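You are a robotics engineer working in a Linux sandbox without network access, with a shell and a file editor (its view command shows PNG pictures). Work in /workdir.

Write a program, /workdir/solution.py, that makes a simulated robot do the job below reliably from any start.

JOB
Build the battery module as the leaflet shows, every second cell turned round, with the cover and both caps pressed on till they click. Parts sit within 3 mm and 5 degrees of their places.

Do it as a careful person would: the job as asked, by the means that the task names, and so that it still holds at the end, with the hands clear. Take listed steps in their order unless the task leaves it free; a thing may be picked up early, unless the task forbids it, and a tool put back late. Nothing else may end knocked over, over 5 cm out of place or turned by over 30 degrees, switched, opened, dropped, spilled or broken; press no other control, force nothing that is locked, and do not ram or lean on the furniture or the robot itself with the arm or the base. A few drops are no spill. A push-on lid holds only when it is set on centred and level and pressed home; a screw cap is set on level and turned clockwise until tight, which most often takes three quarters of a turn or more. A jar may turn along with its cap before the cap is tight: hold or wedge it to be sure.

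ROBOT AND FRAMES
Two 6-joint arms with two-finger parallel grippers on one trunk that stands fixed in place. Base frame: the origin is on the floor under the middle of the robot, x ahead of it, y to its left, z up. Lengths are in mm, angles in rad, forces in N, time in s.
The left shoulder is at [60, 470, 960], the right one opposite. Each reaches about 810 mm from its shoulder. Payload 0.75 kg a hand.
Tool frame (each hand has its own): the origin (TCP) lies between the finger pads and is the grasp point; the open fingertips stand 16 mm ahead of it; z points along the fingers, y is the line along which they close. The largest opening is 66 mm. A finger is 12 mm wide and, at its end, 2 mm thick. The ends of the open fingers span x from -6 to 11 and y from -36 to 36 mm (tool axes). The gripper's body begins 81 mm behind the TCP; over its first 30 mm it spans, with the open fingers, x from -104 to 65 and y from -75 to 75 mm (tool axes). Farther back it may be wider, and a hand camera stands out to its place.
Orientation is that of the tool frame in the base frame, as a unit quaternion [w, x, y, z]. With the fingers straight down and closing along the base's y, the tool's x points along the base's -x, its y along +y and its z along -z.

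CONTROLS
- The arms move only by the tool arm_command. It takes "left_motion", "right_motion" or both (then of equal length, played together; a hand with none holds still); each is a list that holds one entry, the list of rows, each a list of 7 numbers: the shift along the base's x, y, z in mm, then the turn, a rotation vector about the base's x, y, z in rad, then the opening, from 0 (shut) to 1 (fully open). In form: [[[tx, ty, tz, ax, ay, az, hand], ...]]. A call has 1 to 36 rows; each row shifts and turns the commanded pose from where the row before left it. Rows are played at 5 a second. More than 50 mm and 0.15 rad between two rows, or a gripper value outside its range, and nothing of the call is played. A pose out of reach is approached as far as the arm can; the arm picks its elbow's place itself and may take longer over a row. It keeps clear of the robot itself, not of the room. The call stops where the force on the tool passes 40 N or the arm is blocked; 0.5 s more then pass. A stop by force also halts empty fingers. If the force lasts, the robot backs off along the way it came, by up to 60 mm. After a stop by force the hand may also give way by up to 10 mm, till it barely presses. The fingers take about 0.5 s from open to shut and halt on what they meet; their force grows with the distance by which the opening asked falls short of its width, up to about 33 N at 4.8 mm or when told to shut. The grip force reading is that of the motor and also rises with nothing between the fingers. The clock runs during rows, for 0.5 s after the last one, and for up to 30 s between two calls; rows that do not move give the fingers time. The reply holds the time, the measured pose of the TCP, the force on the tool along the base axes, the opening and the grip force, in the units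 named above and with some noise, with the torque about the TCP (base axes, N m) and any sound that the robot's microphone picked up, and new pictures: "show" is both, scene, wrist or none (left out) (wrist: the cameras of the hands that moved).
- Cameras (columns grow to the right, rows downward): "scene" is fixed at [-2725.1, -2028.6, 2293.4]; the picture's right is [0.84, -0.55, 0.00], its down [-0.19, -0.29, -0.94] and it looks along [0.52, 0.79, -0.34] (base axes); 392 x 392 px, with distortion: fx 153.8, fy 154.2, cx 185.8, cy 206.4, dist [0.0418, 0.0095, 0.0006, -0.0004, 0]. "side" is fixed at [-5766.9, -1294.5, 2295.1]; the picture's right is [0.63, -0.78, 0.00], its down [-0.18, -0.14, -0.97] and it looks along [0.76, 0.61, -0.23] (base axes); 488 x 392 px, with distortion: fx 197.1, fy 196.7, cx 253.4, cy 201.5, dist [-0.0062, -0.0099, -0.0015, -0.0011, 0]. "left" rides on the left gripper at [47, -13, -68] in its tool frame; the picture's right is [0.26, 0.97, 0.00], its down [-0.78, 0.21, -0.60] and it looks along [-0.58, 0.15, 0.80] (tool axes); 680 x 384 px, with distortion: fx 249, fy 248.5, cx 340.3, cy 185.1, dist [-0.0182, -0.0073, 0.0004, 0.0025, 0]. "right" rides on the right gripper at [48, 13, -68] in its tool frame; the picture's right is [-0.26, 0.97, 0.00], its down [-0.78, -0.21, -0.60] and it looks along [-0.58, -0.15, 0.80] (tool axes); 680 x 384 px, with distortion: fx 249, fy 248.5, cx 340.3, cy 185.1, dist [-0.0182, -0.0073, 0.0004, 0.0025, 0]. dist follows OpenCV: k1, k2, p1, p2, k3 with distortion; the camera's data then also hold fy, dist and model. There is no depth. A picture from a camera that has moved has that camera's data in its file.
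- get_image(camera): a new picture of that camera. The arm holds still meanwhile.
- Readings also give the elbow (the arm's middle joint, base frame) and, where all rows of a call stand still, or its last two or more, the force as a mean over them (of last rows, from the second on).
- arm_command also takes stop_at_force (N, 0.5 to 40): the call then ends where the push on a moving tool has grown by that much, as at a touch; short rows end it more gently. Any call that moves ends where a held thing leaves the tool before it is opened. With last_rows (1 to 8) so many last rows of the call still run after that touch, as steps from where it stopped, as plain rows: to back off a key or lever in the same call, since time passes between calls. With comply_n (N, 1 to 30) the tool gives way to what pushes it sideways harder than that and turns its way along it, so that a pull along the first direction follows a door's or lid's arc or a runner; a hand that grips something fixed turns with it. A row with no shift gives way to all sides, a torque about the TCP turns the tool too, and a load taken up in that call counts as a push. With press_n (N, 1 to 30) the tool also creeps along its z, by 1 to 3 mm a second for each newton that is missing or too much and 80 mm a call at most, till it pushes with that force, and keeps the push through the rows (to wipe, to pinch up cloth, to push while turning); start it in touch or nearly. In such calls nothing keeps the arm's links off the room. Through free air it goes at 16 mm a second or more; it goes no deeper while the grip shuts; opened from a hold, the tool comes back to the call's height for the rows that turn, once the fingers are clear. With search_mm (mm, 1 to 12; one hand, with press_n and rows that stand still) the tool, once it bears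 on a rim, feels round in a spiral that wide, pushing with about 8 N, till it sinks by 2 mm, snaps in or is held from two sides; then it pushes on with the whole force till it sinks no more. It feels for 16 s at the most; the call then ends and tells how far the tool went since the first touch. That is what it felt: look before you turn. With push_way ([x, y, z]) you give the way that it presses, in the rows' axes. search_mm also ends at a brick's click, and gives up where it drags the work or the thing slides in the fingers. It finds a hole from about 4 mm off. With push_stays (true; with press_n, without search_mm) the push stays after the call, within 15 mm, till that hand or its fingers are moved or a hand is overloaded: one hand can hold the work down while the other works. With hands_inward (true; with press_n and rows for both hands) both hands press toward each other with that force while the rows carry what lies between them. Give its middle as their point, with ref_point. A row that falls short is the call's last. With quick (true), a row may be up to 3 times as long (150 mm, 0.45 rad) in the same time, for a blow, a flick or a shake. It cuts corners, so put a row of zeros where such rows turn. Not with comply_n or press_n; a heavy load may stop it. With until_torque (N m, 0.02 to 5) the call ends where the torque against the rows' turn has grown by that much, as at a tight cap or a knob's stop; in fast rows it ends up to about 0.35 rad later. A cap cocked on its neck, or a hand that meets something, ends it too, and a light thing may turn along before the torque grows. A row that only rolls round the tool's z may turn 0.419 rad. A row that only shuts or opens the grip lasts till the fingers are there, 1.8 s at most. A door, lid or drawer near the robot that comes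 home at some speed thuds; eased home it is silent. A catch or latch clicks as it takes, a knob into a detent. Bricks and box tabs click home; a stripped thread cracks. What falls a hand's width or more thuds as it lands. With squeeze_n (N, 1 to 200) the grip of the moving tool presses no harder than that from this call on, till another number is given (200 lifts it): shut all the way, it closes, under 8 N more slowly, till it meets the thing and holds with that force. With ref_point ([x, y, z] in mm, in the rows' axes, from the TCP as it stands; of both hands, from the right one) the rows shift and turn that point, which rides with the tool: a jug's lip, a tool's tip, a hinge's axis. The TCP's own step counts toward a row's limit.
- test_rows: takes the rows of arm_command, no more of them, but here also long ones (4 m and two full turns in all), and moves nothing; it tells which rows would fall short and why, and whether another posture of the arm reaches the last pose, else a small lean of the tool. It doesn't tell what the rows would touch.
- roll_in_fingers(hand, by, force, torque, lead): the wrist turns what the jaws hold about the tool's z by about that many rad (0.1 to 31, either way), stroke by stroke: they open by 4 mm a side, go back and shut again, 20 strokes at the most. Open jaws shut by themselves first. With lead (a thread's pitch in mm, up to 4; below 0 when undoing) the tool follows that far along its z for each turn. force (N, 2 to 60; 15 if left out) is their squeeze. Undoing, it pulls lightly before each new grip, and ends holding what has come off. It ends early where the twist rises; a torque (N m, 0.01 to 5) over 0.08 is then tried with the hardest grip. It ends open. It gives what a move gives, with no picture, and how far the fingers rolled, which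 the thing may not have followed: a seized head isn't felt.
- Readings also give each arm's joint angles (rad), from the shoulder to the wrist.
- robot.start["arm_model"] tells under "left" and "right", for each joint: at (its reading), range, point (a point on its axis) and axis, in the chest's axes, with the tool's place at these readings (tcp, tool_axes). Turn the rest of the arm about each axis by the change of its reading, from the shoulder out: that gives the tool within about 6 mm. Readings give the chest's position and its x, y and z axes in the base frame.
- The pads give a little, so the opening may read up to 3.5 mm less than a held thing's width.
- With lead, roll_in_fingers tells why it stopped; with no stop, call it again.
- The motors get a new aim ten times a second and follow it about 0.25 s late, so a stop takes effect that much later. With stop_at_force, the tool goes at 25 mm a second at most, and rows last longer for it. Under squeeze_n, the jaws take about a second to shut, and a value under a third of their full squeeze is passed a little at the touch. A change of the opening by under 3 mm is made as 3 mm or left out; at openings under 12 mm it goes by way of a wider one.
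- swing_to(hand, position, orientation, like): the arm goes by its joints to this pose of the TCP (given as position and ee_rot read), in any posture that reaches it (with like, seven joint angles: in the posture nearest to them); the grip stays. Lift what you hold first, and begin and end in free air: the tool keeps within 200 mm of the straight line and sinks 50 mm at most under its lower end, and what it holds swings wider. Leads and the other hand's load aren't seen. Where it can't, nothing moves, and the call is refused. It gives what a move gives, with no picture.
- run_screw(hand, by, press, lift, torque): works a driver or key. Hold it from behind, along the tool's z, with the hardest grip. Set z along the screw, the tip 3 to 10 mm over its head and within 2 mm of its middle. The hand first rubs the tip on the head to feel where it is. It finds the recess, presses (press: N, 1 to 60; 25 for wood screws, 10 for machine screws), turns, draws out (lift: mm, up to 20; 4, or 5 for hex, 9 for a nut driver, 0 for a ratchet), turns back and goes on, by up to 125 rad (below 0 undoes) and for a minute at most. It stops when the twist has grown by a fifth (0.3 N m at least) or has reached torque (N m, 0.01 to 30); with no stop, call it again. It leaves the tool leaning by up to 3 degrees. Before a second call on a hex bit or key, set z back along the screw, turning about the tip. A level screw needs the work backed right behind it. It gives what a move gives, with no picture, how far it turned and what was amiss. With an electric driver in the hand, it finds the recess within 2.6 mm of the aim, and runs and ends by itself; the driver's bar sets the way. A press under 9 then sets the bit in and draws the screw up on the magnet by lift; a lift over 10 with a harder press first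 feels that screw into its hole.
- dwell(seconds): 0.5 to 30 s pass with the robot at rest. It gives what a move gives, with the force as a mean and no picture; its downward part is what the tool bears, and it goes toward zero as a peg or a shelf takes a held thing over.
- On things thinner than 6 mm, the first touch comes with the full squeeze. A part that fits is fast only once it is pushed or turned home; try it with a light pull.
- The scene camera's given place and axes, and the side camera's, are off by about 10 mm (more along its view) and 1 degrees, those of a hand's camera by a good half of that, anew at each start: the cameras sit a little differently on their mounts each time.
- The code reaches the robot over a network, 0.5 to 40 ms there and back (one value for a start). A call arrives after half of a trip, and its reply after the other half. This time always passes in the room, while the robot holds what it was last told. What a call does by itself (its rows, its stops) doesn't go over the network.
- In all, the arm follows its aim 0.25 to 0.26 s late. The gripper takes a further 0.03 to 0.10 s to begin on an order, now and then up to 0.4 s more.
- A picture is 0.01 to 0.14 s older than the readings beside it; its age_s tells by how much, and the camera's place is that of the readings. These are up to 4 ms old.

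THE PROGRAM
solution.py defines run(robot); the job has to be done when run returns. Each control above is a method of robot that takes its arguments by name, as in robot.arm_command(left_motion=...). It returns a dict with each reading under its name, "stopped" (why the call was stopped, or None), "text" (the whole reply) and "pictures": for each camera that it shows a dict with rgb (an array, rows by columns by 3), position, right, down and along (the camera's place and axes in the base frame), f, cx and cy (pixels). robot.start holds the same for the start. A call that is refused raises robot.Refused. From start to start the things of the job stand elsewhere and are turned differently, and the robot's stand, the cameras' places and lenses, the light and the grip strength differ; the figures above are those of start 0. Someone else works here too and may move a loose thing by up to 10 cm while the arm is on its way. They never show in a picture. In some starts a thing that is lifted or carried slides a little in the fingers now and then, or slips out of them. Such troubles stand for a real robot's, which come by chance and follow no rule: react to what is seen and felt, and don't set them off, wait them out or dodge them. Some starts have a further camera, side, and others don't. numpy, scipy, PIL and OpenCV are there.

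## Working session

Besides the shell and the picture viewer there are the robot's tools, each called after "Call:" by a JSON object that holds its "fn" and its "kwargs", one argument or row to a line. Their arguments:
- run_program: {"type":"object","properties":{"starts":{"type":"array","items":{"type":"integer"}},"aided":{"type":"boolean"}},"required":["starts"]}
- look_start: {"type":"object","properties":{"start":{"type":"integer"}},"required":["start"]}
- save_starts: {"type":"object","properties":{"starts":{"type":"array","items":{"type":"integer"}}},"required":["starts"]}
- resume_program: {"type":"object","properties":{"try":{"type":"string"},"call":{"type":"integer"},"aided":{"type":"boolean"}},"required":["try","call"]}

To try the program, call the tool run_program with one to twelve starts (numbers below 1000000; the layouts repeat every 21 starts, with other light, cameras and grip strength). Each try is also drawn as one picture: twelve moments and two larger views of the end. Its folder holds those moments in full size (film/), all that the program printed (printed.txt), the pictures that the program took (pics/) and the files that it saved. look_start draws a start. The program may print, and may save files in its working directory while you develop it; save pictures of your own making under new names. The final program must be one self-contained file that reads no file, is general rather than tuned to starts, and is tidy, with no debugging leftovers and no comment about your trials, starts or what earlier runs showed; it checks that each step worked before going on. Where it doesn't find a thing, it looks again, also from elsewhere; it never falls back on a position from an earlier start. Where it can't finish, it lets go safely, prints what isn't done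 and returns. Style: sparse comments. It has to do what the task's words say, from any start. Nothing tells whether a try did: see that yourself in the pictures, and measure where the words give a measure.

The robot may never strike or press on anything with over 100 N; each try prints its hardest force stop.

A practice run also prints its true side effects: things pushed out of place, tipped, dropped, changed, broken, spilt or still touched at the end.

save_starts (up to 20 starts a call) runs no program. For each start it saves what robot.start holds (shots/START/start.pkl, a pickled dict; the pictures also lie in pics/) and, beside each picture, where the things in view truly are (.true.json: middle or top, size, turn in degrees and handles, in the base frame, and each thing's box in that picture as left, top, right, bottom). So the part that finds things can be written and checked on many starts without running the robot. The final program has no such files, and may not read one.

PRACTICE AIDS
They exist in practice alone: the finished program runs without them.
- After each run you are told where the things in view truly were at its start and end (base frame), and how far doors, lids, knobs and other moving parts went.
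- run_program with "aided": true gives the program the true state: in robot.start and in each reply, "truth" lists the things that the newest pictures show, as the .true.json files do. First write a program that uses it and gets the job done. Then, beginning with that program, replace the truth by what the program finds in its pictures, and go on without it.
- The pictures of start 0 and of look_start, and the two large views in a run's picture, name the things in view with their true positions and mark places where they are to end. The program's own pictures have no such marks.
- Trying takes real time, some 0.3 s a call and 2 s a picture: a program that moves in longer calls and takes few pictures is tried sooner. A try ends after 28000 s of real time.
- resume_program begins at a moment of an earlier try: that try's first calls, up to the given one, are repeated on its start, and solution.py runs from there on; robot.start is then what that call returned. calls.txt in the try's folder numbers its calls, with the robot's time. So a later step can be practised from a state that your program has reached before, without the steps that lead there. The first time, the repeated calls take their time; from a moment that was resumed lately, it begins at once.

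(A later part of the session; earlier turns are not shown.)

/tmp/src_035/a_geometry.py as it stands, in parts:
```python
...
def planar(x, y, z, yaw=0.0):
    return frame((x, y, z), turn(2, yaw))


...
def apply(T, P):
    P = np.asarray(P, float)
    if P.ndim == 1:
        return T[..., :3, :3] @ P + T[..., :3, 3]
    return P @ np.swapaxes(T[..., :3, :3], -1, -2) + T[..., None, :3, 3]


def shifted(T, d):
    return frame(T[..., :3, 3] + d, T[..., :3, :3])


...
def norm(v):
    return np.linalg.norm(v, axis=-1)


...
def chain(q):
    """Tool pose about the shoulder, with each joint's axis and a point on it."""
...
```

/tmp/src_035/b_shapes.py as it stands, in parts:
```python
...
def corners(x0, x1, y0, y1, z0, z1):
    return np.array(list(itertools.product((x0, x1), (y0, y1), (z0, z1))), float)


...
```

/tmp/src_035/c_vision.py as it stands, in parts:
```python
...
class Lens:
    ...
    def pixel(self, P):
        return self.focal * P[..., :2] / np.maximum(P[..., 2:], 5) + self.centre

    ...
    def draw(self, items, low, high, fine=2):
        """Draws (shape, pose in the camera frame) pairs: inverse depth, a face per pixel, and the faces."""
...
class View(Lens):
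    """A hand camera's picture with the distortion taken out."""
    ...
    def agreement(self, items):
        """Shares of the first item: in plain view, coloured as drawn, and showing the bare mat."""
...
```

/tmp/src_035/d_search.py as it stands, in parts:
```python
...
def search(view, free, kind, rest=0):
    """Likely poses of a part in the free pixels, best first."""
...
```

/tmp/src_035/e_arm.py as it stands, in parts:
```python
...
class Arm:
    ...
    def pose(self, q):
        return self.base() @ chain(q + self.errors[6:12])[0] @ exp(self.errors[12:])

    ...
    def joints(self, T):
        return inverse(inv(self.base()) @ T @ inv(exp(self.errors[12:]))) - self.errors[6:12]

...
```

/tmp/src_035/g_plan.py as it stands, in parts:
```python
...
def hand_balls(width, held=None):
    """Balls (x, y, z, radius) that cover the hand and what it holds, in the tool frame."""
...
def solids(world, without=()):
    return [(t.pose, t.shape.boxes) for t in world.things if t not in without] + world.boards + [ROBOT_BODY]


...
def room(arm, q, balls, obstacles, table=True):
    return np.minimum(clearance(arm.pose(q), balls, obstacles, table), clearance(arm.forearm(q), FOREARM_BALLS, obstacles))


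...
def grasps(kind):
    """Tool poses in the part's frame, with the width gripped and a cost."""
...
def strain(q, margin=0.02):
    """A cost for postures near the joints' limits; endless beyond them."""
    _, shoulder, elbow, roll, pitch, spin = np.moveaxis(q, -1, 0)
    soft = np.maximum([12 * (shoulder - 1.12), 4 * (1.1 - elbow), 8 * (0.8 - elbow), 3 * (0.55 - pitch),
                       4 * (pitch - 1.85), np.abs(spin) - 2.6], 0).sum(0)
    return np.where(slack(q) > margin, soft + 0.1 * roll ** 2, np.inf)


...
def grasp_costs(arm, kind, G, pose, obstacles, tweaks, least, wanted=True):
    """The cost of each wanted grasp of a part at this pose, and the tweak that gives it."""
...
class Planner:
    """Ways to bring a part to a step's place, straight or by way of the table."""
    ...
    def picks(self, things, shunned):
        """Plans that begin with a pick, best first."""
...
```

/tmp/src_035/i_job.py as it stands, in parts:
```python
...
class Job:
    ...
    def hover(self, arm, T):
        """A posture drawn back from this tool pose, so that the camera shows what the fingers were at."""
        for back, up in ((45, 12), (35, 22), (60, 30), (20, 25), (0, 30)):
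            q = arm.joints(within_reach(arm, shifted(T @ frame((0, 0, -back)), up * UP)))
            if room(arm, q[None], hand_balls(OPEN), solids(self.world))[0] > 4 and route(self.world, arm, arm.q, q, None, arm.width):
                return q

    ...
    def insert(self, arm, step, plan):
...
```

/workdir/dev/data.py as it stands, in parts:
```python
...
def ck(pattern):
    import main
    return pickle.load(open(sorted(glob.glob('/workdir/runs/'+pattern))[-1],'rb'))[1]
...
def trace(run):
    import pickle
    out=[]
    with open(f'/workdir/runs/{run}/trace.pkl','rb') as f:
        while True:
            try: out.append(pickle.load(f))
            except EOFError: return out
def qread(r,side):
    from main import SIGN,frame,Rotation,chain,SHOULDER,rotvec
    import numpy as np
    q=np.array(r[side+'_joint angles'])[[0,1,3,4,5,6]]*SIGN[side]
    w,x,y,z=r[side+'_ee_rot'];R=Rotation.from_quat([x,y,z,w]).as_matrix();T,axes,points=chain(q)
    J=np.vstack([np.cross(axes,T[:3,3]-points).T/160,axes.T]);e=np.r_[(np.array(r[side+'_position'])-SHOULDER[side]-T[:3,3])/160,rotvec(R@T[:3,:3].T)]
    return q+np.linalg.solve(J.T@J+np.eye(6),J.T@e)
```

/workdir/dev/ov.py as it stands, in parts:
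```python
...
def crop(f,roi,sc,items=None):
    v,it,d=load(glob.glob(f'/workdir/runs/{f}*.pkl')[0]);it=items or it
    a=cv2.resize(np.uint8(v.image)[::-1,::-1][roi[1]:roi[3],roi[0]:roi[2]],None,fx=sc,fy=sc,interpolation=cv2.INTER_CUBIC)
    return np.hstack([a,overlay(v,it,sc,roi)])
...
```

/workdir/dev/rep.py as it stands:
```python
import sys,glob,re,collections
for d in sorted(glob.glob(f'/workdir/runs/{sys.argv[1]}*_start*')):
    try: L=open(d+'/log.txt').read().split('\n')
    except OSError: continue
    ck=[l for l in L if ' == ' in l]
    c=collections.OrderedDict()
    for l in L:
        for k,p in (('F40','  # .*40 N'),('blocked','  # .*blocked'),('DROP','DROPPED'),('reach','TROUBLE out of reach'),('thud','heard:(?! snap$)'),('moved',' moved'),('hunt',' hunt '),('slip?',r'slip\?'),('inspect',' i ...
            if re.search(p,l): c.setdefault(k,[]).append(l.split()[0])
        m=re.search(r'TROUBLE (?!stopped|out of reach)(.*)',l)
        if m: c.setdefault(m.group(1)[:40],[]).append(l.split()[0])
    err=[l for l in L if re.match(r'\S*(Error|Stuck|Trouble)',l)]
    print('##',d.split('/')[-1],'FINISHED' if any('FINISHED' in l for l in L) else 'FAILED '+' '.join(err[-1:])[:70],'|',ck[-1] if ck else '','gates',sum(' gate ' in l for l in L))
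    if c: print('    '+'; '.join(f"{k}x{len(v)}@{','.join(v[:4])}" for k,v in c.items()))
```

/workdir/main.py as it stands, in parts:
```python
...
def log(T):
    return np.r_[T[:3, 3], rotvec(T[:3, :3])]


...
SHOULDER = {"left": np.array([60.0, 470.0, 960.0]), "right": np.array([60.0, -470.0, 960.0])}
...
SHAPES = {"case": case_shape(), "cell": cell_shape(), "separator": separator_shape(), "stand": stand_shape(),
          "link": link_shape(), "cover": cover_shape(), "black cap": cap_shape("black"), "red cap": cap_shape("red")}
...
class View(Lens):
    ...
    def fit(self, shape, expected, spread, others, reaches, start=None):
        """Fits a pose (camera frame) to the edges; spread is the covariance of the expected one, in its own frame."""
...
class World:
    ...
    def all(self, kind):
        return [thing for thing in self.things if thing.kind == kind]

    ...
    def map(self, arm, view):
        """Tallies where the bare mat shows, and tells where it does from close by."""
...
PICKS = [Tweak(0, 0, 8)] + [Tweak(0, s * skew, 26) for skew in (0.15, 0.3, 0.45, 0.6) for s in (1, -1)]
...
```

Call:
{"fn": "run_program", "kwargs": {
  "starts": [63,68,71,72,74,75,76,77],
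  "aided": true
}}

```text
start 63: the program ran to its end; ended at 1444 s after 484 calls; force stops 0; side effects: none; picture: runs/035_start63/film.png
truly, at the start (base frame, mm): slim prismatic cell middle [449.0, -65.0, 795.0], turned -32.0 degrees; slim prismatic cell middle [677.0, 109.0, 795.0], turned -117.0 degrees; slim prismatic cell middle [436.0, 177.0, 795.0], turned -96.0 degrees; slim prismatic cell middle [605.0, 213.0, 795.0], turned -159.0 degrees; cell separator middle [592.0, -257.0, 792.0], turned -115.0 degrees; push-on link middle [524.0, -452.0, 748.0], turned 65.0 degrees; cell separator middle [566.0, -311.0, 792.0], turned -115.0 degrees; push-on link middle [518.0, -602.0, 748.0], turned -163.0 degrees; cell separator middle [540.0, -366.0, 792.0], turned -115.0 degrees; push-on link middle [305.0, -344.0, 748.0], turned -25.0 degrees; module cover middle [780.0, -486.0, 765.0], turned 38.0 degrees; black terminal cap middle [532.0, 250.0, 751.0], turned 69.0 degrees; red terminal cap middle [567.0, 347.0, 751.0], turned -137.0 degrees; module case middle [555.0, -100.0, 798.0], turned -90.0 degrees; separator stand middle [566.0, -311.0, 755.0], turned -115.0 degrees
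truly, at the end (base frame, mm): slim prismatic cell middle [556.0, -50.0, 808.0], turned -90.0 degrees; slim prismatic cell middle [555.0, -150.0, 808.0], turned 90.0 degrees; slim prismatic cell middle [555.0, -117.0, 808.0], turned -90.0 degrees; slim prismatic cell middle [554.0, -84.0, 808.0], turned 90.0 degrees; cell separator middle [554.0, -68.0, 819.0], turned -90.0 degrees; cell separator middle [555.0, -101.0, 819.0], turned -90.0 degrees; module cover middle [555.0, -100.0, 866.0], turned -90.0 degrees; black terminal cap middle [525.0, -51.0, 878.0], turned -45.0 degrees; red terminal cap middle [525.0, -150.0, 878.0], turned -115.0 degrees; separator stand middle [566.0, -311.0, 755.0], turned -115.0 degrees
finished

start 68: the program ran to its end; ended at 1362 s after 467 calls; force stops 0; side effects: none; picture: runs/035_start68/film.png
truly, at the start (base frame, mm): slim prismatic cell middle [415.0, -47.0, 795.0], turned -22.0 degrees; slim prismatic cell middle [497.0, 90.0, 795.0], turned -19.0 degrees; slim prismatic cell middle [395.0, 143.0, 795.0], turned -73.0 degrees; slim prismatic cell middle [454.0, 264.0, 795.0], turned -76.0 degrees; cell separator middle [516.0, -249.0, 792.0], turned -84.0 degrees; push-on link middle [415.0, -242.0, 748.0], turned -114.0 degrees; cell separator middle [523.0, -309.0, 792.0], turned -84.0 degrees; push-on link middle [432.0, -389.0, 748.0], turned 78.0 degrees; cell separator middle [529.0, -369.0, 792.0], turned -84.0 degrees; push-on link middle [579.0, -453.0, 748.0], turned -118.0 degrees; module cover middle [728.0, -311.0, 765.0], turned -77.0 degrees; black terminal cap middle [558.0, 156.0, 751.0], turned -37.0 degrees; red terminal cap middle [505.0, 408.0, 751.0], turned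 15.0 degrees; module case middle [555.0, -100.0, 798.0], turned -90.0 degrees; separator stand middle [523.0, -309.0, 755.0], turned -84.0 degrees
truly, at the end (base frame, mm): module cover middle [554.0, -100.0, 866.0], turned -90.0 degrees; red terminal cap middle [524.0, -149.0, 878.0], turned 70.0 degrees; separator stand middle [523.0, -309.0, 755.0], turned -84.0 degrees
finished

start 71: the program ran to its end; ended at 571 s after 187 calls; force stops 0; side effects: none; picture: runs/035_start71/film.png
truly, at the start (base frame, mm): slim prismatic cell middle [412.0, -11.0, 795.0], turned -15.0 degrees; slim prismatic cell middle [575.0, 108.0, 795.0], turned 70.0 degrees; slim prismatic cell middle [629.0, 236.0, 795.0], turned -98.0 degrees; slim prismatic cell middle [627.0, 345.0, 795.0], turned -74.0 degrees; cell separator middle [570.0, -245.0, 792.0], turned -96.0 degrees; push-on link middle [322.0, -140.0, 748.0], turned -84.0 degrees; cell separator middle [564.0, -305.0, 792.0], turned -96.0 degrees; cell separator middle [557.0, -364.0, 792.0], turned -96.0 degrees; push-on link middle [378.0, -391.0, 748.0], turned -12.0 degrees; module cover middle [709.0, -492.0, 765.0], turned 171.0 degrees; black terminal cap middle [440.0, 466.0, 751.0], turned 141.0 degrees; red terminal cap middle [401.0, 246.0, 751.0], turned 134.0 degrees; module case middle [505.0, -50.0, 798.0], turned -90.0 degrees; separator stand middle [564.0, -305.0, 755.0], turned -96.0 degrees
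truly, at the end (base frame, mm): slim prismatic cell middle [506.0, -66.0, 808.0], turned -90.0 degrees; slim prismatic cell middle [495.0, 222.0, 754.0], turned -98.0 degrees; slim prismatic cell middle [505.0, -33.0, 808.0], turned 90.0 degrees; slim prismatic cell middle [505.0, 1.0, 808.0], turned -90.0 degrees; cell separator middle [570.0, -245.0, 792.0], turned -96.0 degrees; push-on link middle [322.0, -140.0, 748.0], turned -84.0 degrees; cell separator middle [564.0, -305.0, 792.0], turned -96.0 degrees; cell separator middle [557.0, -364.0, 792.0], turned -96.0 degrees; module cover middle [709.0, -492.0, 765.0], turned 171.0 degrees; red terminal cap middle [401.0, 246.0, 751.0], turned 134.0 degrees
kind} found")
main.Stuck: no cell found

start 72: the program ran to its end; ended at 1048 s after 338 calls; force stops 0; side effects: none; picture: runs/035_start72/film.png
truly, at the start (base frame, mm): slim prismatic cell middle [387.0, -185.0, 795.0], turned -148.0 degrees; slim prismatic cell middle [660.0, 72.0, 795.0], turned -156.0 degrees; slim prismatic cell middle [412.0, 144.0, 795.0], turned -114.0 degrees; slim prismatic cell middle [541.0, 115.0, 795.0], turned -76.0 degrees; cell separator middle [509.0, -339.0, 792.0], turned -66.0 degrees; push-on link middle [686.0, -457.0, 748.0], turned -176.0 degrees; cell separator middle [534.0, -394.0, 792.0], turned -66.0 degrees; push-on link middle [749.0, -333.0, 748.0], turned -86.0 degrees; cell separator middle [558.0, -449.0, 792.0], turned -66.0 degrees; module cover middle [601.0, -647.0, 765.0], turned 105.0 degrees; black terminal cap middle [634.0, 217.0, 751.0], turned -141.0 degrees; red terminal cap middle [476.0, 381.0, 751.0], turned -167.0 degrees; module case middle [555.0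, -150.0, 798.0], turned -90.0 degrees
truly, at the end (base frame, mm): slim prismatic cell middle [556.0, -100.0, 808.0], turned -90.0 degrees; slim prismatic cell middle [555.0, -199.0, 808.0], turned 90.0 degrees; slim prismatic cell middle [556.0, -167.0, 808.0], turned -90.0 degrees; slim prismatic cell middle [555.0, -133.0, 808.0], turned 90.0 degrees; cell separator middle [555.0, -183.0, 819.0], turned -90.0 degrees; push-on link middle [585.0, -183.0, 860.0], turned -90.0 degrees; cell separator middle [556.0, -151.0, 819.0], turned -90.0 degrees; push-on link middle [584.0, -117.0, 860.0], turned -91.0 degrees; cell separator middle [554.0, -118.0, 819.0], turned -90.0 degrees; push-on link middle [668.0, -212.0, 748.0], turned -75.0 degrees; module cover middle [601.0, -647.0, 765.0], turned 105.0 degrees; black terminal cap middle [634.0, 217.0, 751.0], turned -141.0 degrees; red terminal cap middle [476.0, 381.0, 751.0], turned -167.0 degrees; module case middle [555.0, -150.0, 798.0], turned -90.0 degrees; separator stand middle [533.0, -393.0, 755.0], turned -65.0 degrees; leaflet middle [887.0, -156.0, 873.0], turned -89.0 degrees
e Stuck(step.name)
main.Stuck: link 2-3

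start 74: the program ran to its end; ended at 376 s after 122 calls; force stops 0; side effects: pm cell2 is still touched; picture: runs/035_start74/film.png
truly, at the start (base frame, mm): slim prismatic cell middle [670.0, -125.0, 795.0], turned -44.0 degrees; slim prismatic cell middle [558.0, 8.0, 795.0], turned 10.0 degrees; slim prismatic cell middle [378.0, 0.0, 795.0], turned -117.0 degrees; slim prismatic cell middle [435.0, 233.0, 795.0], turned -170.0 degrees; cell separator middle [503.0, -372.0, 792.0], turned -57.0 degrees; push-on link middle [427.0, -234.0, 748.0], turned -54.0 degrees; cell separator middle [536.0, -422.0, 792.0], turned -57.0 degrees; push-on link middle [665.0, -476.0, 748.0], turned 97.0 degrees; cell separator middle [568.0, -473.0, 792.0], turned -57.0 degrees; push-on link middle [321.0, -322.0, 748.0], turned -71.0 degrees; module cover middle [754.0, -384.0, 765.0], turned -95.0 degrees; black terminal cap middle [647.0, 375.0, 751.0], turned 82.0 degrees; red terminal cap middle [611.0, 314.0, 751.0], turned -46.0 degrees; module case middle [555.0, -150.0, 798.0], turned -90.0 degrees; separator stand middle [536.0, -422.0, 755.0], turned -57.0 degrees
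truly, at the end (base frame, mm): slim prismatic cell middle [670.0, -125.0, 795.0], turned -44.0 degrees; slim prismatic cell middle [317.0, 26.0, 812.0], turned 113.0 degrees; slim prismatic cell middle [555.0, -100.0, 808.0], turned -90.0 degrees; slim prismatic cell middle [556.0, -166.0, 808.0], turned -90.0 degrees; cell separator middle [503.0, -372.0, 792.0], turned -57.0 degrees; push-on link middle [427.0, -234.0, 748.0], turned -54.0 degrees; cell separator middle [536.0, -422.0, 792.0], turned -57.0 degrees; push-on link middle [665.0, -476.0, 748.0], turned 97.0 degrees; cell separator middle [568.0, -473.0, 792.0], turned -57.0 degrees; push-on link middle [321.0, -322.0, 748.0], turned -71.0 degrees; module cover middle [754.0, -384.0, 765.0], turned -95.0 degrees; black terminal cap middle [647.0, 375.0, 751.0], turned 82.0 degrees; red terminal cap middle [611.0, 314.0, 751.0], turned -46.0 degrees; module case middle [555.0, -150.0, 798.0], turned -90.0 degrees; separator stand middle [536.0, -422.0, 755.0], turned -57.0 degrees
ise Stuck(step.name)
main.Stuck: cell 2

start 75: the program ran to its end; ended at 505 s after 163 calls; force stops 8, the hardest at 40 N; side effects: pm cell1 is still touched; pm cell1 does not stay where it was left; picture: runs/035_start75/film.png
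truly, at the start (base frame, mm): slim prismatic cell middle [637.0, -82.0, 795.0], turned 180.0 degrees; slim prismatic cell middle [438.0, 99.0, 795.0], turned -20.0 degrees; slim prismatic cell middle [583.0, 201.0, 795.0], turned 165.0 degrees; slim prismatic cell middle [493.0, 233.0, 795.0], turned -64.0 degrees; cell separator middle [400.0, -205.0, 792.0], turned -61.0 degrees; push-on link middle [607.0, -240.0, 748.0], turned -2.0 degrees; cell separator middle [430.0, -258.0, 792.0], turned -61.0 degrees; push-on link middle [378.0, -423.0, 748.0], turned 84.0 degrees; cell separator middle [459.0, -310.0, 792.0], turned -61.0 degrees; push-on link middle [512.0, -397.0, 748.0], turned 126.0 degrees; module cover middle [636.0, -379.0, 765.0], turned -69.0 degrees; black terminal cap middle [663.0, 305.0, 751.0], turned 122.0 degrees; red terminal cap middle [469.0, 303.0, 751.0], turned -21.0 degrees; module case middle [505.0, -50.0, 798.0], turned -90.0 degrees; separator stand middle [430.0, -258.0, 755.0], turned -61.0 degrees
truly, at the end (base frame, mm): slim prismatic cell middle [673.0, -462.0, 891.0], turned 137.0 degrees; slim prismatic cell middle [505.0, -67.0, 808.0], turned -90.0 degrees; slim prismatic cell middle [505.0, -33.0, 808.0], turned 90.0 degrees; slim prismatic cell middle [505.0, 0.0, 808.0], turned -90.0 degrees; cell separator middle [400.0, -205.0, 792.0], turned -61.0 degrees; push-on link middle [607.0, -240.0, 748.0], turned -2.0 degrees; cell separator middle [430.0, -258.0, 792.0], turned -61.0 degrees; push-on link middle [378.0, -423.0, 748.0], turned 84.0 degrees; cell separator middle [459.0, -310.0, 792.0], turned -61.0 degrees; module cover middle [636.0, -379.0, 765.0], turned -69.0 degrees; black terminal cap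 middle [663.0, 305.0, 751.0], turned 122.0 degrees; red terminal cap middle [469.0, 303.0, 751.0], turned -21.0 degrees; separator stand middle [430.0, -258.0, 755.0], turned -61.0 degrees
ise Stuck(step.name)
main.Stuck: cell 4

start 76: the program ran to its end; ended at 1286 s after 446 calls; force stops 0; side effects: none; picture: runs/035_start76/film.png
truly, at the start (base frame, mm): slim prismatic cell middle [360.0, -91.0, 795.0], turned -3.0 degrees; slim prismatic cell middle [533.0, 84.0, 795.0], turned 106.0 degrees; slim prismatic cell middle [496.0, 229.0, 795.0], turned 2.0 degrees; slim prismatic cell middle [541.0, 390.0, 795.0], turned -174.0 degrees; cell separator middle [406.0, -252.0, 792.0], turned -67.0 degrees; push-on link middle [598.0, -441.0, 748.0], turned 126.0 degrees; cell separator middle [430.0, -307.0, 792.0], turned -67.0 degrees; push-on link middle [604.0, -115.0, 748.0], turned -77.0 degrees; cell separator middle [453.0, -363.0, 792.0], turned -67.0 degrees; push-on link middle [294.0, -313.0, 748.0], turned 56.0 degrees; module cover middle [565.0, -318.0, 765.0], turned -90.0 degrees; black terminal cap middle [478.0, 417.0, 751.0], turned 101.0 degrees; red terminal cap middle [378.0, 210.0, 751.0], turned 134.0 degrees; module case middle [455.0, -100.0, 798.0], turned -90.0 degrees; separator stand middle [430.0, -307.0, 755.0], turned -67.0 degrees
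truly, at the end (base frame, mm): slim prismatic cell middle [455.0, -50.0, 808.0], turned -90.0 degrees; slim prismatic cell middle [454.0, -150.0, 808.0], turned 90.0 degrees; slim prismatic cell middle [456.0, -117.0, 808.0], turned -90.0 degrees; slim prismatic cell middle [455.0, -83.0, 808.0], turned 90.0 degrees; cell separator middle [454.0, -133.0, 819.0], turned 90.0 degrees; module cover middle [455.0, -100.0, 866.0], turned -90.0 degrees; black terminal cap middle [425.0, -50.0, 878.0], turned -49.0 degrees; red terminal cap middle [425.0, -149.0, 878.0], turned -19.0 degrees; separator stand middle [430.0, -308.0, 755.0], turned -67.0 degrees
finished

start 77: the program ran to its end; ended at 553 s after 201 calls; force stops 0; side effects: none; picture: runs/035_start77/film.png
truly, at the start (base frame, mm): slim prismatic cell middle [385.0, -376.0, 795.0], turned 180.0 degrees; slim prismatic cell middle [494.0, -77.0, 795.0], turned -61.0 degrees; slim prismatic cell middle [614.0, -24.0, 795.0], turned 128.0 degrees; slim prismatic cell middle [326.0, 152.0, 795.0], turned -27.0 degrees; cell separator middle [563.0, -433.0, 792.0], turned -110.0 degrees; push-on link middle [295.0, -413.0, 748.0], turned -38.0 degrees; cell separator middle [542.0, -489.0, 792.0], turned -110.0 degrees; push-on link middle [588.0, -668.0, 748.0], turned 95.0 degrees; cell separator middle [522.0, -545.0, 792.0], turned -110.0 degrees; push-on link middle [670.0, -511.0, 748.0], turned 56.0 degrees; module cover middle [313.0, -664.0, 765.0], turned -169.0 degrees; black terminal cap middle [527.0, 280.0, 751.0], turned 159.0 degrees; red terminal cap middle [443.0, 294.0, 751.0], turned -159.0 degrees; module case middle [505.0, -250.0, 798.0], turned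 -90.0 degrees; separator stand middle [542.0, -489.0, 755.0], turned -110.0 degrees
truly, at the end (base frame, mm): slim prismatic cell middle [505.0, -200.0, 808.0], turned -90.0 degrees; slim prismatic cell middle [504.0, -266.0, 808.0], turned -90.0 degrees; slim prismatic cell middle [504.0, -300.0, 808.0], turned 90.0 degrees; slim prismatic cell middle [504.0, -233.0, 808.0], turned 90.0 degrees; cell separator middle [563.0, -433.0, 792.0], turned -110.0 degrees; push-on link middle [295.0, -413.0, 748.0], turned -38.0 degrees; cell separator middle [505.0, -251.0, 819.0], turned -90.0 degrees; push-on link middle [588.0, -668.0, 748.0], turned 95.0 degrees; cell separator middle [506.0, -216.0, 819.0], turned 90.0 degrees; push-on link middle [670.0, -511.0, 748.0], turned 56.0 degrees; module cover middle [313.0, -664.0, 765.0], turned -169.0 degrees; black terminal cap middle [527.0, 280.0, 751.0], turned 159.0 degrees; red terminal cap middle [443.0, 294.0, 751.0], turned -159.0 degrees; module case middle [505.0, -250.0, 798.0], turned -90.0 degrees; separator stand middle [542.0, -489.0, 755.0], turned -110.0 degrees; leaflet middle [816.0, -161.0, 873.0], turned -95.0 degrees
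tuck: the separator is not in its place
```

```bash
cd /workdir; python3 dev/rep.py 035 | cut -c1-420
```

```text
## 035_start63 FINISHED | 467 == red cap t=1403 cpu=114 346MB gates 32
    setdownx5@55,107,178,354; slip?x1@153; inspectx6@282,312,337,393
## 035_start68 FINISHED | 452 == red cap t=1321 cpu=114 332MB gates 27
    setdownx4@66,107,161,425; DROPx1@117; slip?x4@130,198,346,440; inspectx6@288,312,336,368
## 035_start71 FAILED main.Stuck: no cell found | 151 == cell 4 t=450 cpu=45 282MB gates 9
    setdownx2@67,107; slip?x1@121; DROPx1@148; movedx1@151; huntx14@153,155,158,161
## 035_start72 FAILED main.Stuck: link 2-3 | 336 == link 2-3 t=1040 cpu=109 285MB gates 20
    setdownx3@59,104,156; inspectx2@284,318; no way to pick the linkx10@320,322,324,326
## 035_start74 FAILED main.Stuck: cell 2 | 120 == cell 2 t=374 cpu=39 282MB gates 6
    setdownx1@59; reachx9@103,106,109,111
## 035_start75 FAILED main.Stuck: cell 4 | 161 == cell 4 t=502 cpu=39 304MB gates 10
    setdownx1@89; slip?x1@121; huntx2@132,134; F40x8@147,149,151,153; blockedx1@163
## 035_start76 FINISHED | 431 == red cap t=1245 cpu=109 283MB gates 27
    setdownx3@60,104,157; inspectx6@281,311,342,371; huntx1@374
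## 035_start77 FAILED main.Stuck: the separator is not in its place | 197 == separator 2 t=541 cpu=41 271MB gates 19
    setdownx1@96; slip?x2@108,136; inspectx4@177,179,199,201
```

```bash
cd /workdir; p(){ echo "--- $1"; awk -v a=$2 -v b=$3 '$1>=a && $1<=b' runs/035_start$1/log.txt | cut -c1-165 | head -${4:-30}; }; p 68 108 131 16; p 71 140 152; p 74 94 106; p 75 121 149; python3 - <<'E'
import sys;sys.path.insert(0,'/workdir/dev')
from data import *
for n,k,kw,r,a in trace('035_start74'):
    if n in(103,106): print(n,[l[:260] for l in r['text'].split('\n') if 'out of reach' in l]);print(a[3],a[-1][[0,len(a[-1])//2,-1]],len(a[-1]),qread(r,a[0]))
E
```

```text
--- 68
109 == cell 2 t=354 cpu=43 282MB
109 pick cell 2 right (320.3 22.1 740.0) cost 3.1 0 0 8 30 True tilt 45 28.00 over 0.0 q2 1.51
115 at pick [-0.7 1.2 0.7 | 0.0 0.1 0.1]
116 width 27.70 [-0.6 1.2 0.8 | 0.3 0.1 0.3]
117   # arm_command stopped in row 7 (right hand): the held thing left the tool; the commanded pose is now the measured one
117 TROUBLE stopped in row 7 (right hand): the held thing left the tool; the commanded pose is now the measured 
117 DROPPED cell (323.8 26.2 781.7) (320.5 22.0 740.0)
117 == cell 2 t=379 cpu=45 282MB
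117 pick cell 2 right (320.5 22.0 740.0) cost 3.1 0 0 8 30 True tilt 40 28.00 over 0.0 q2 1.49
124 at pick [-0.3 -0.2 -1.1 | 0.1 0.1 0.2]
125 width 27.70 [-0.2 -0.3 -0.9 | 0.0 0.1 0.2]
126 grip 0.84 496 [-0.4 -0.1 -0.1 | -0.1 0.3 0.1] 27.70
126 == cell 2 t=402 cpu=48 282MB
126 place cell 2 (555.2 -78.5 753.0) cost 2.4 15.50 True over 1.6 q2 1.02
130 == above t=428 cpu=48 282MB
130 slip? 0.36 0.89
--- 71
144 at pick [0.8 -0.1 -0.5 | 0.1 0.1 0.1]
145 width 27.80 [0.7 -0.1 -0.3 | 0.1 0.1 0.1]
145 draw in [2, 30, 2, 12] aside 0.00 (0.8 1.3) (0.6 1.6)
146 drawn [-1.0 0.2 -0.3 | 0.3 0.1 0.1] (-0.1 1.7 -4.5)
147 grip 0.90 538 [0.3 0.2 0.7 | 0.2 -0.0 -0.1] 27.80
147 == cell 4 t=439 cpu=40 270MB
147 place cell 4 (270.0 50.0 740.0) cost 4.6 0 False over 0.0 q2 1.25
148   # arm_command stopped in row 7 (left hand): the held thing left the tool; the commanded pose is now the measured one
148 TROUBLE stopped in row 7 (left hand): the held thing left the tool; the commanded pose is now the measured o
148 DROPPED cell (529.7 135.7 838.1) (577.9 101.6 739.9)
148 == cell 4 t=443 cpu=41 282MB
148 pick cell 4 left (529.7 135.7 740.0) cost 5.0 0 0 8 30 False tilt 30 28.00 over 0.1 q2 1.53
151 moved
151 == cell 4 t=450 cpu=45 282MB
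--- 74
94 at pick [0.1 -0.7 -0.8 | -0.0 -0.1 0.1]
95 width 27.60 [-0.2 -0.7 -0.0 | -0.2 0.0 -0.1]
95 draw in [2, 30, 2, 21] aside 0.00 (1.0 1.0) (0.6 1.7)
98 drawn [1.2 -1.2 -0.5 | 0.3 -0.0 0.1] (1.9 -0.5 -1.7)
99 grip 0.86 479 [-0.4 -0.4 0.6 | -0.3 0.1 0.4] 27.60
99 == cell 2 t=331 cpu=29 281MB
99 place cell 2 (320.0 25.0 740.0) cost 5.0 0 False over 0.0 q2 1.31
102 == above t=349 cpu=30 282MB
102 grip 0.84 468 [-0.0 -0.1 -0.1 | -0.0 0.0 -0.0] 27.60
103 TROUBLE out of reach
103 == cell 2 t=351 cpu=31 282MB
103 place cell 2 (320.0 25.0 740.0) cost 5.0 0 False over 0.0 q2 1.31
105 == above t=354 cpu=32 282MB
105 grip 0.84 468 [0.0 -0.0 -0.0 | -0.0 -0.0 0.0] 27.60
106 TROUBLE out of reach
106 == cell 2 t=356 cpu=32 282MB
106 place cell 2 (320.0 25.0 740.0) cost 5.0 0 False over 0.0 q2 1.31
--- 75
121 slip? 0.45 0.58
121 grip 0.58 270 [-0.7 0.4 0.0 | 0.2 0.5 -0.2] 27.70
125 gate 18 (0.0 0.0) True [-1.8 -0.9 3.1 | 0.4 -0.5 0.0] [-0.2 -0.6 -3.9 | 0.3 -0.9 -0.4]
125 end [-0.2 -0.6 14.1 | 0.3 -0.9 -0.4] (2.1 0.9 -5.7)
129 placed 0.28 0.88 0.00 0.08 true (0.0 0.5 0.0)
129 == cell 2 t=426 cpu=30 283MB
129 == cell 4 t=426 cpu=30 283MB
132 hunt cell (630.0 -650.0) True
134 hunt cell (640.0 -110.0) True
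134 == cell 4 t=443 cpu=31 283MB
134 pick cell 4 right (637.1 -75.8 740.0) cost 7.8 0 -0.45 26 30 True tilt 45 28.00 over 3.3 q2 0.84
144 at pick [-1.4 0.4 1.9 | -0.1 0.7 -0.0]
145 width 27.70 [-0.3 0.0 1.0 | 0.1 0.5 0.2]
145 draw in [22, 30, 22, 27] aside -0.55 (1.0 0.8) (0.6 1.6)
147   # arm_command stopped in row 22 (right hand): the force on the tool passed its limit at 40 N (the readings are from after the stop); the commanded pose is now 
147 TROUBLE stopped in row 22 (right hand): the force on the tool passed its limit at 40 N (the readings are fro
147 == cell 4 t=485 cpu=37 304MB
147 draw in [2, 30, 20, 36] aside 0.00 (1.0 0.4) (0.6 1.6)
149   # arm_command stopped in row 6 (right hand): the force on the tool passed its limit at 40 N (the readings are from after the stop); the commanded pose is now t
149 TROUBLE stopped in row 6 (right hand): the force on the tool passed its limit at 40 N (the readings are from
149 == cell 4 t=488 cpu=38 304MB
149 draw in [2, 30, 19, 35] aside 0.00 (1.0 0.4) (0.6 1.6)
103 ["left hand out of reach, approached as far as the arm can: row 3 (row 3: the arm would meet the robot's body; short by 4.0 mm and 0.0 rad)"]
[-1.35  0.79  1.31  0.87  1.37  1.08] [[-1.36  0.78  1.29  0.89  1.37  1.08]
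 [-1.36  0.8   1.29  0.9   1.37  1.06]
 [-1.36  0.78  1.3   0.89  1.37  1.06]] 7 [-1.35  0.79  1.31  0.88  1.37  1.09]
106 ["left hand out of reach, approached as far as the arm can: row 2 (row 2: the arm would meet the robot's body; short by 4.0 mm and 0.0 rad)"]
[-1.35  0.79  1.3   0.88  1.39  1.09] [[-1.36  0.79  1.3   0.89  1.39  1.08]
 [-1.36  0.8   1.31  0.9   1.37  1.05]
 [-1.36  0.78  1.3   0.89  1.37  1.06]] 7 [-1.35  0.79  1.3   0.88  1.38  1.1 ]
```

```bash
cd /workdir; python3 - <<'E'
import sys;sys.path.insert(0,'/workdir/dev')
from data import *
import re
B=hand_balls(44)
def pts(side,q):
    T,_,P=chain(q);T=shifted(T,SHOULDER[side]);return T,P[2]+SHOULDER[side],P[3]+SHOULDER[side]
seen=0
for run in sorted(glob.glob('/workdir/runs/03*_start*')):
  try: tr=trace(run.split('/')[-1])
  except Exception: continue
  best=[]
  for n,k,kw,r,a in tr:
    if a is None: continue
    m=re.search(r"row (\d+): the arm would meet",r.get('text',''))
    if m:
        T,e,w=pts(a[0],a[-1][int(m.group(1))-1]);print('HIT',run[-11:],n,a[0],'elbow',e.round(),'wrist',w.round(),'tcp',T[:3,3].round(),'toolx',T[:3,0].round(1))
    else:
        for q in a[-1][::2]:
            T,e,w=pts(a[0],q)
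            if abs(w[1])<300: best.append((w[0],n,a[0],e.round(),w.round(),T[:3,3].round()))
  if best and min(b[0] for b in best)<175: print('ok ',run[-11:],*min(best,key=lambda b:b[0])[1:])
E
python3 - <<'E'
from PIL import Image
im=Image.open('/workdir/runs/035_start74/film.png');print(im.size)
import os;print(sorted(os.listdir('/workdir/runs/035_start74/film'))[:20])
E
```

```text
ok  032_start22 185 right [  83. -252. 1174.] [108. -24. 981.] [299.  30. 960.]
ok  033_start25 367 right [  83. -229. 1147.] [ 111.   57. 1060.] [249. 125. 933.]
ok  034_start43 107 right [  91. -260. 1180.] [ 130.    1. 1038.] [260.   4. 886.]
ok  034_start44 124 right [ 104. -281. 1197.] [ 167.  -13. 1077.] [245.  26. 898.]
HIT 034_start45 42 right elbow [ 103. -243. 1161.] wrist [148. -10. 977.] tcp [288.  45. 846.] toolx [0.6 0.2 0.8]
ok  034_start45 38 right [  84. -268. 1188.] [ 114.  -23. 1017.] [254.  33. 886.]
ok  034_start46 374 left [  33.  319. 1224.] [ -21.   24. 1232.] [ 107.  -35. 1090.]
ok  034_start48 142 right [ 106. -289. 1202.] [ 171.  -36. 1055.] [245.  29. 881.]
ok  034_start52 252 right [  99. -253. 1172.] [ 145.   -2. 1014.] [298.   5. 885.]
ok  035_start68 166 right [ 106. -279. 1195.] [ 169.  -18. 1061.] [271.  21. 894.]
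HIT 035_start74 103 left elbow [ 114.  219. 1127.] wrist [168. -36. 979.] tcp [312.  21. 852.] toolx [0.6 0.2 0.8]
HIT 035_start74 106 left elbow [ 113.  220. 1128.] wrist [167. -34. 978.] tcp [310.  26. 852.] toolx [0.6 0.2 0.8]
HIT 035_start74 109 left elbow [ 113.  220. 1129.] wrist [166. -33. 977.] tcp [310.  26. 852.] toolx [0.6 0.2 0.8]
HIT 035_start74 111 left elbow [ 113.  221. 1129.] wrist [166. -33. 978.] tcp [309.  26. 852.] toolx [0.6 0.2 0.8]
HIT 035_start74 113 left elbow [ 113.  221. 1129.] wrist [166. -32. 978.] tcp [310.  26. 852.] toolx [0.6 0.2 0.8]
HIT 035_start74 115 left elbow [ 113.  221. 1129.] wrist [166. -32. 977.] tcp [308.  29. 851.] toolx [0.6 0.2 0.8]
HIT 035_start74 118 left elbow [ 114.  221. 1129.] wrist [169. -32. 976.] tcp [312.  27. 850.] toolx [0.6 0.2 0.8]
HIT 035_start74 120 left elbow [ 112.  221. 1129.] wrist [166. -34. 980.] tcp [309.  26. 854.] toolx [0.6 0.2 0.8]
HIT 035_start74 122 left elbow [ 112.  220. 1128.] wrist [166. -36. 982.] tcp [308.  24. 855.] toolx [0.6 0.2 0.8]
ok  035_start74 108 left [ 112.  221. 1130.] [166. -33. 981.] [308.  26. 854.]
ok  035_start75 91 left [ 107.  282. 1197.] [ 175.   17. 1075.] [267. -34. 905.]
(1280, 1000)
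['00_0s.png', '01_20s.png', '02_45s.png', '03_70s.png', '04_104s.png', '05_127s.png', '06_150s.png', '07_179s.png', '08_225s.png', '09_269s.png', '10_328s.png', '11_376s.png']
```

```bash
cd /workdir; python3 - <<'E'
from PIL import Image
im=Image.open('/workdir/runs/035_start74/film.png');im.crop((0,560,1280,1000)).save('/tmp/m.png')
E
```

```text
(no output)
```

View /tmp/m.png

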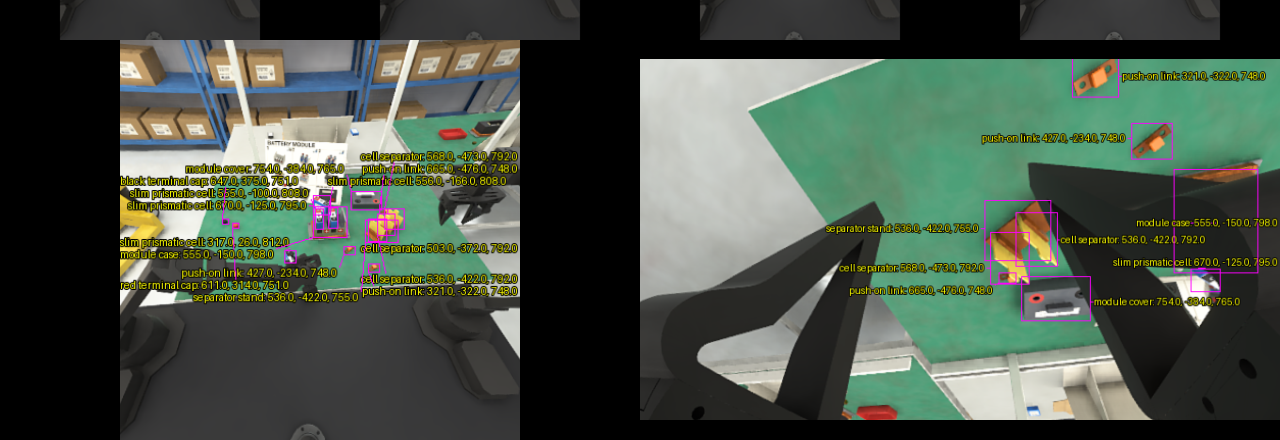

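```bash
cd /workdir; awk '$1>=170' runs/035_start77/log.txt | grep -E "placed|inspect|end" | cut -c1-140; cat > /tmp/t72.py <<'E'
import sys;sys.path.insert(0,'/workdir/dev')
from shim import *
from data import ck
main.dbg=lambda *a:print(*map(fmt,a))
job=ck('035_start72/ck/0336*');step=job.steps[9];w=job.world
th=[t for t in w.all('link') if t.loose][0];print(th.pose[:3,3],np.degrees(np.arctan2(th.pose[1,0],th.pose[0,0])))
G=grasps('link');arm=job.arms[1]
c,tw=grasp_costs(arm,'link',G,th.pose,solids(w,[th]),PICKS,2)
print('feasible',np.isfinite(c).sum())
pl=Planner(w,step)
for p in pl.picks([th],job.shunned)[:8]:
    T=th.pose@planar(0,0,0,p.tweak.skew)@G.pose[p.grasp];print(round(p.cost,1),p.arm.side,p.tweak,p.final,job.hover(p.arm,T) is not None)
for tw in PICKS:
    T=th.pose@planar(0,0,0,tw.skew)@G.pose;q=arm.joints(T);ok=np.isfinite(strain(q))
    if ok.any():
        r=[room(arm,q[ok],hand_balls(o),solids(w,[th])).max().round(1) for o in (26,34,66)];print(tw.skew,ok.sum(),r)
E
python3 /tmp/t72.py
```

```text
171 end [1.2 0.0 0.1 | -0.1 0.1 -0.1] (-1.6 -0.3 -1.5)
175 placed 0.00 1.13 0.00 0.02 true (1.0 1.0 0.0)
177 inspect 0.00 1.18 0.00 0.04 true (1.0 1.0 0.0)
179 inspect 0.19 1.11 0.01 0.27 true (1.0 1.0 0.0)
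193 end [-0.4 0.8 3.3 | 0.2 -0.0 0.3] (8.6 5.7 -0.4)
197 placed 0.00 0.40 0.00 0.02 true (0.0 -1.0 0.0)
199 inspect 0.00 0.11 0.00 0.09 true (0.0 -1.0 0.0)
201 inspect 0.00 0.12 0.00 0.05 true (0.0 -1.0 0.0)
[ 667.49 -220.72  740.03] 104.47821296771883
feasible 0
0 15 [np.float32(-20.7), np.float32(-20.7), np.float32(-20.7)]
0.15 5 [np.float32(-15.3), np.float32(-15.3), np.float32(-15.3)]
-0.15 24 [np.float32(-23.6), np.float32(-23.6), np.float32(-23.6)]
0.3 17 [np.float32(-16.1), np.float32(-16.1), np.float32(-16.1)]
-0.3 23 [np.float32(-27.4), np.float32(-27.4), np.float32(-27.4)]
0.45 24 [np.float32(-19.3), np.float32(-19.3), np.float32(-19.3)]
-0.45 22 [np.float32(-23.8), np.float32(-23.8), np.float32(-23.8)]
0.6 23 [np.float32(-11.1), np.float32(-11.1), np.float32(-11.1)]
-0.6 30 [np.float32(5.0), np.float32(5.0), np.float32(-1.2)]
```

```bash
cd /workdir; ls runs/035_start77/ov | grep jpg | tail -7 | tr '\n' ' '; python3 - <<'E'
from PIL import Image
import numpy as np,glob
fs=sorted(glob.glob('runs/035_start77/ov/*_see.jpg'))[-3:]
ims=[np.array(Image.open(f)) for f in fs]
Image.fromarray(np.vstack([np.hstack([i[40:344,120:560] for i in ims]),np.hstack([i[40:344,800:1240] for i in ims])])).save('/tmp/m.png')
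E
```

```text
0181_see.jpg 0187_grip.jpg 0188_grip.jpg 0188_see.jpg 0197_see.jpg 0199_see.jpg 0201_see.jpg 
```

View /tmp/m.png

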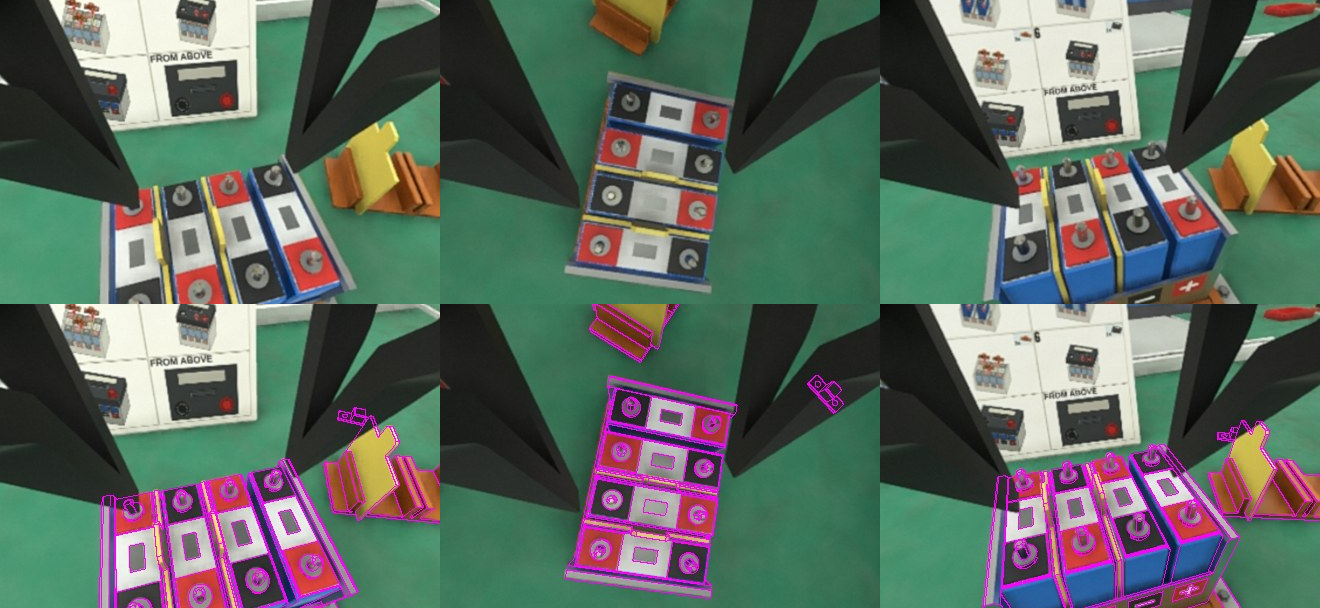

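```bash
cd /workdir; cat > /tmp/sep.py <<'E'
import sys,re;sys.path.insert(0,'/workdir/dev')
from data import *
def load(f):
    d=pickle.load(open(f,'rb'));v=View(d['picture']);v.free=np.unpackbits(d['free'])[:v.free.size].reshape(v.free.shape)>0;v.pose=d['pose']
    return v,d
if __name__=='__main__':
  for run in sorted(glob.glob('/workdir/runs/03[45]_start*')):
    cur=None
    for l in open(run+'/log.txt'):
        m=re.match(r'\d+ == (\w+ \S+)',l)
        if m and 'above' not in l: cur=m.group(1)
        m=re.match(r'(\d+) (placed|inspect) (\S+)',l)
        if m and cur.startswith('separator'):
            f=f'{run}/ov/{int(m.group(1)):04d}_see.pkl'
            if not os.path.exists(f): continue
            v,d=load(f);items=[(SHAPES[k],T) for k,T in d['items']]
            i=max(i for i,(k,T) in enumerate(d['items']) if k=='separator' and (v.pose@T)[2,3]>760)
            others=items[:i]+items[i+1:];fit=v.fit(*items[i],np.diag([1.5,1.5,1.5,.03,.03,.03])**2,others,(5,3))
            a=v.agreement([items[i]]+others)
            print(run[-2:],m.group(1),cur[-1],m.group(3),'match %.2f hits %d'%(fit.match,fit.hits) if fit else None,'shown %.2f alike %.2f'%a[:2],end=' | ')
    print()
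E
python3 /tmp/sep.py | sed 's/match //g;s/hits //g;s/shown //g;s/alike //g'
```

```text
43 189 1 0.53 0.97 105 0.54 0.71 | 43 222 2 0.74 0.99 108 0.73 0.62 | 43 249 3 0.68 1.00 76 0.68 0.64 | 
44 170 1 0.00 0.84 74 0.20 0.64 | 44 172 1 0.80 1.00 146 0.82 0.65 | 44 195 2 0.00 1.00 88 0.54 0.46 | 44 197 2 0.00 0.89 97 0.55 0.53 | 44 201 2 0.17 0.99 66 0.16 0.80 | 44 241 3 0.00 0.98 96 0.50 0.23 | 44 243 3 0.00 1.00 107 0.49 0.34 | 44 245 3 0.16 1.00 92 0.16 0.83 | 

46 176 1 0.00 1.00 82 0.64 0.43 | 46 178 1 0.00 1.00 102 0.56 0.47 | 46 180 1 0.20 0.97 104 0.19 0.67 | 46 198 2 0.00 1.00 70 0.72 0.47 | 46 200 2 0.00 1.00 83 0.60 0.49 | 46 202 2 0.17 1.00 65 0.16 0.69 | 46 230 3 0.00 1.00 83 0.54 0.29 | 46 232 3 0.00 1.00 78 0.44 0.30 | 46 234 3 0.15 1.00 64 0.15 0.69 | 
48 190 1 0.15 0.93 78 0.16 0.70 | 48 217 2 0.00 0.98 107 0.62 0.53 | 48 219 2 0.51 1.00 122 0.53 0.74 | 48 249 3 0.60 1.00 117 0.59 0.70 | 
49 196 1 0.54 0.97 69 0.54 0.64 | 49 214 2 0.45 0.91 71 0.49 0.70 | 49 237 3 0.47 0.97 97 0.46 0.70 | 
52 322 1 0.53 0.87 103 0.87 0.86 | 52 372 2 0.39 0.55 61 0.65 0.69 | 
63 218 1 0.44 1.00 129 0.46 0.62 | 63 236 2 0.27 0.94 91 0.28 0.65 | 63 255 3 0.43 1.00 88 0.45 0.66 | 
68 217 1 0.11 0.81 46 0.19 0.76 | 68 240 2 0.80 1.00 105 0.93 0.67 | 68 261 3 0.41 0.90 63 0.45 0.79 | 

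72 208 1 0.60 1.00 98 0.62 0.72 | 72 231 2 0.72 1.00 103 0.75 0.75 | 72 251 3 0.43 0.93 74 0.44 0.62 | 


76 206 1 0.80 1.00 97 0.93 0.66 | 76 226 2 0.72 0.95 94 0.80 0.76 | 76 257 3 0.80 1.00 99 0.93 0.67 | 
77 175 1 0.00 1.00 88 0.72 0.54 | 77 177 1 0.00 0.90 106 0.64 0.57 | 77 179 1 0.19 0.99 104 0.19 0.82 | 77 197 2 0.00 0.91 85 0.64 0.57 | 77 199 2 0.00 1.00 81 0.72 0.57 | 77 201 2 0.00 0.79 71 0.50 0.59 | 
```

```bash
cd /workdir; cat > /tmp/sep2.py <<'E'
import sys,re;sys.path.insert(0,'/workdir/dev');sys.path.insert(0,'/tmp')
from sep import *
def stray(v,items):
    T=items[0][1];region=np.zeros(v.free.shape,np.uint8)
    cv2.fillConvexPoly(region,cv2.convexHull(np.int32(v.pixel(apply(T,corners(-65,65,-2,2,70,125))))),1)
    _,index,faces=v.draw(items,(0,0),v.size,1)
    drawn=cv2.dilate(np.uint8(faces[index,1]==PAINTS.index('yellow')),np.ones((5,5),np.uint8))
    d=norm(apply(T,(0,0,85)))
    return ((v.hues==YELLOW)&v.free&(region>drawn)).sum()*(d/v.focal[0])**2
for run in sorted(glob.glob('/workdir/runs/03[45]_start*')):
    cur=None
    for l in open(run+'/log.txt'):
        m=re.match(r'\d+ == (\w+ \S+)',l)
        if m and 'above' not in l: cur=m.group(1)
        m=re.match(r'(\d+) (placed|inspect) (\S+)',l)
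        if m and cur.startswith('separator'):
            f=f'{run}/ov/{int(m.group(1)):04d}_see.pkl'
            if not os.path.exists(f): continue
            v,d=load(f);items=[(SHAPES[k],T) for k,T in d['items']]
            i=max(i for i,(k,T) in enumerate(d['items']) if k=='separator' and (v.pose@T)[2,3]>760)
            print(run[-2:]+':%.0f'%stray(v,[items[i]]+items[:i]+items[i+1:]),end=' ')
E
python3 /tmp/sep2.py
```

```text
43:2 43:0 43:0 44:0 44:0 44:2 44:1 44:6 44:0 44:1 44:0 46:1 46:0 46:0 46:0 46:0 46:0 46:0 46:11 46:0 48:2 48:0 48:0 48:0 49:0 49:0 49:0 52:43 52:55 63:1 63:0 63:1 68:0 68:1 68:0 72:0 72:0 72:0 76:0 76:4 76:1 77:0 77:4 77:0 77:3 77:2 77:0 
```

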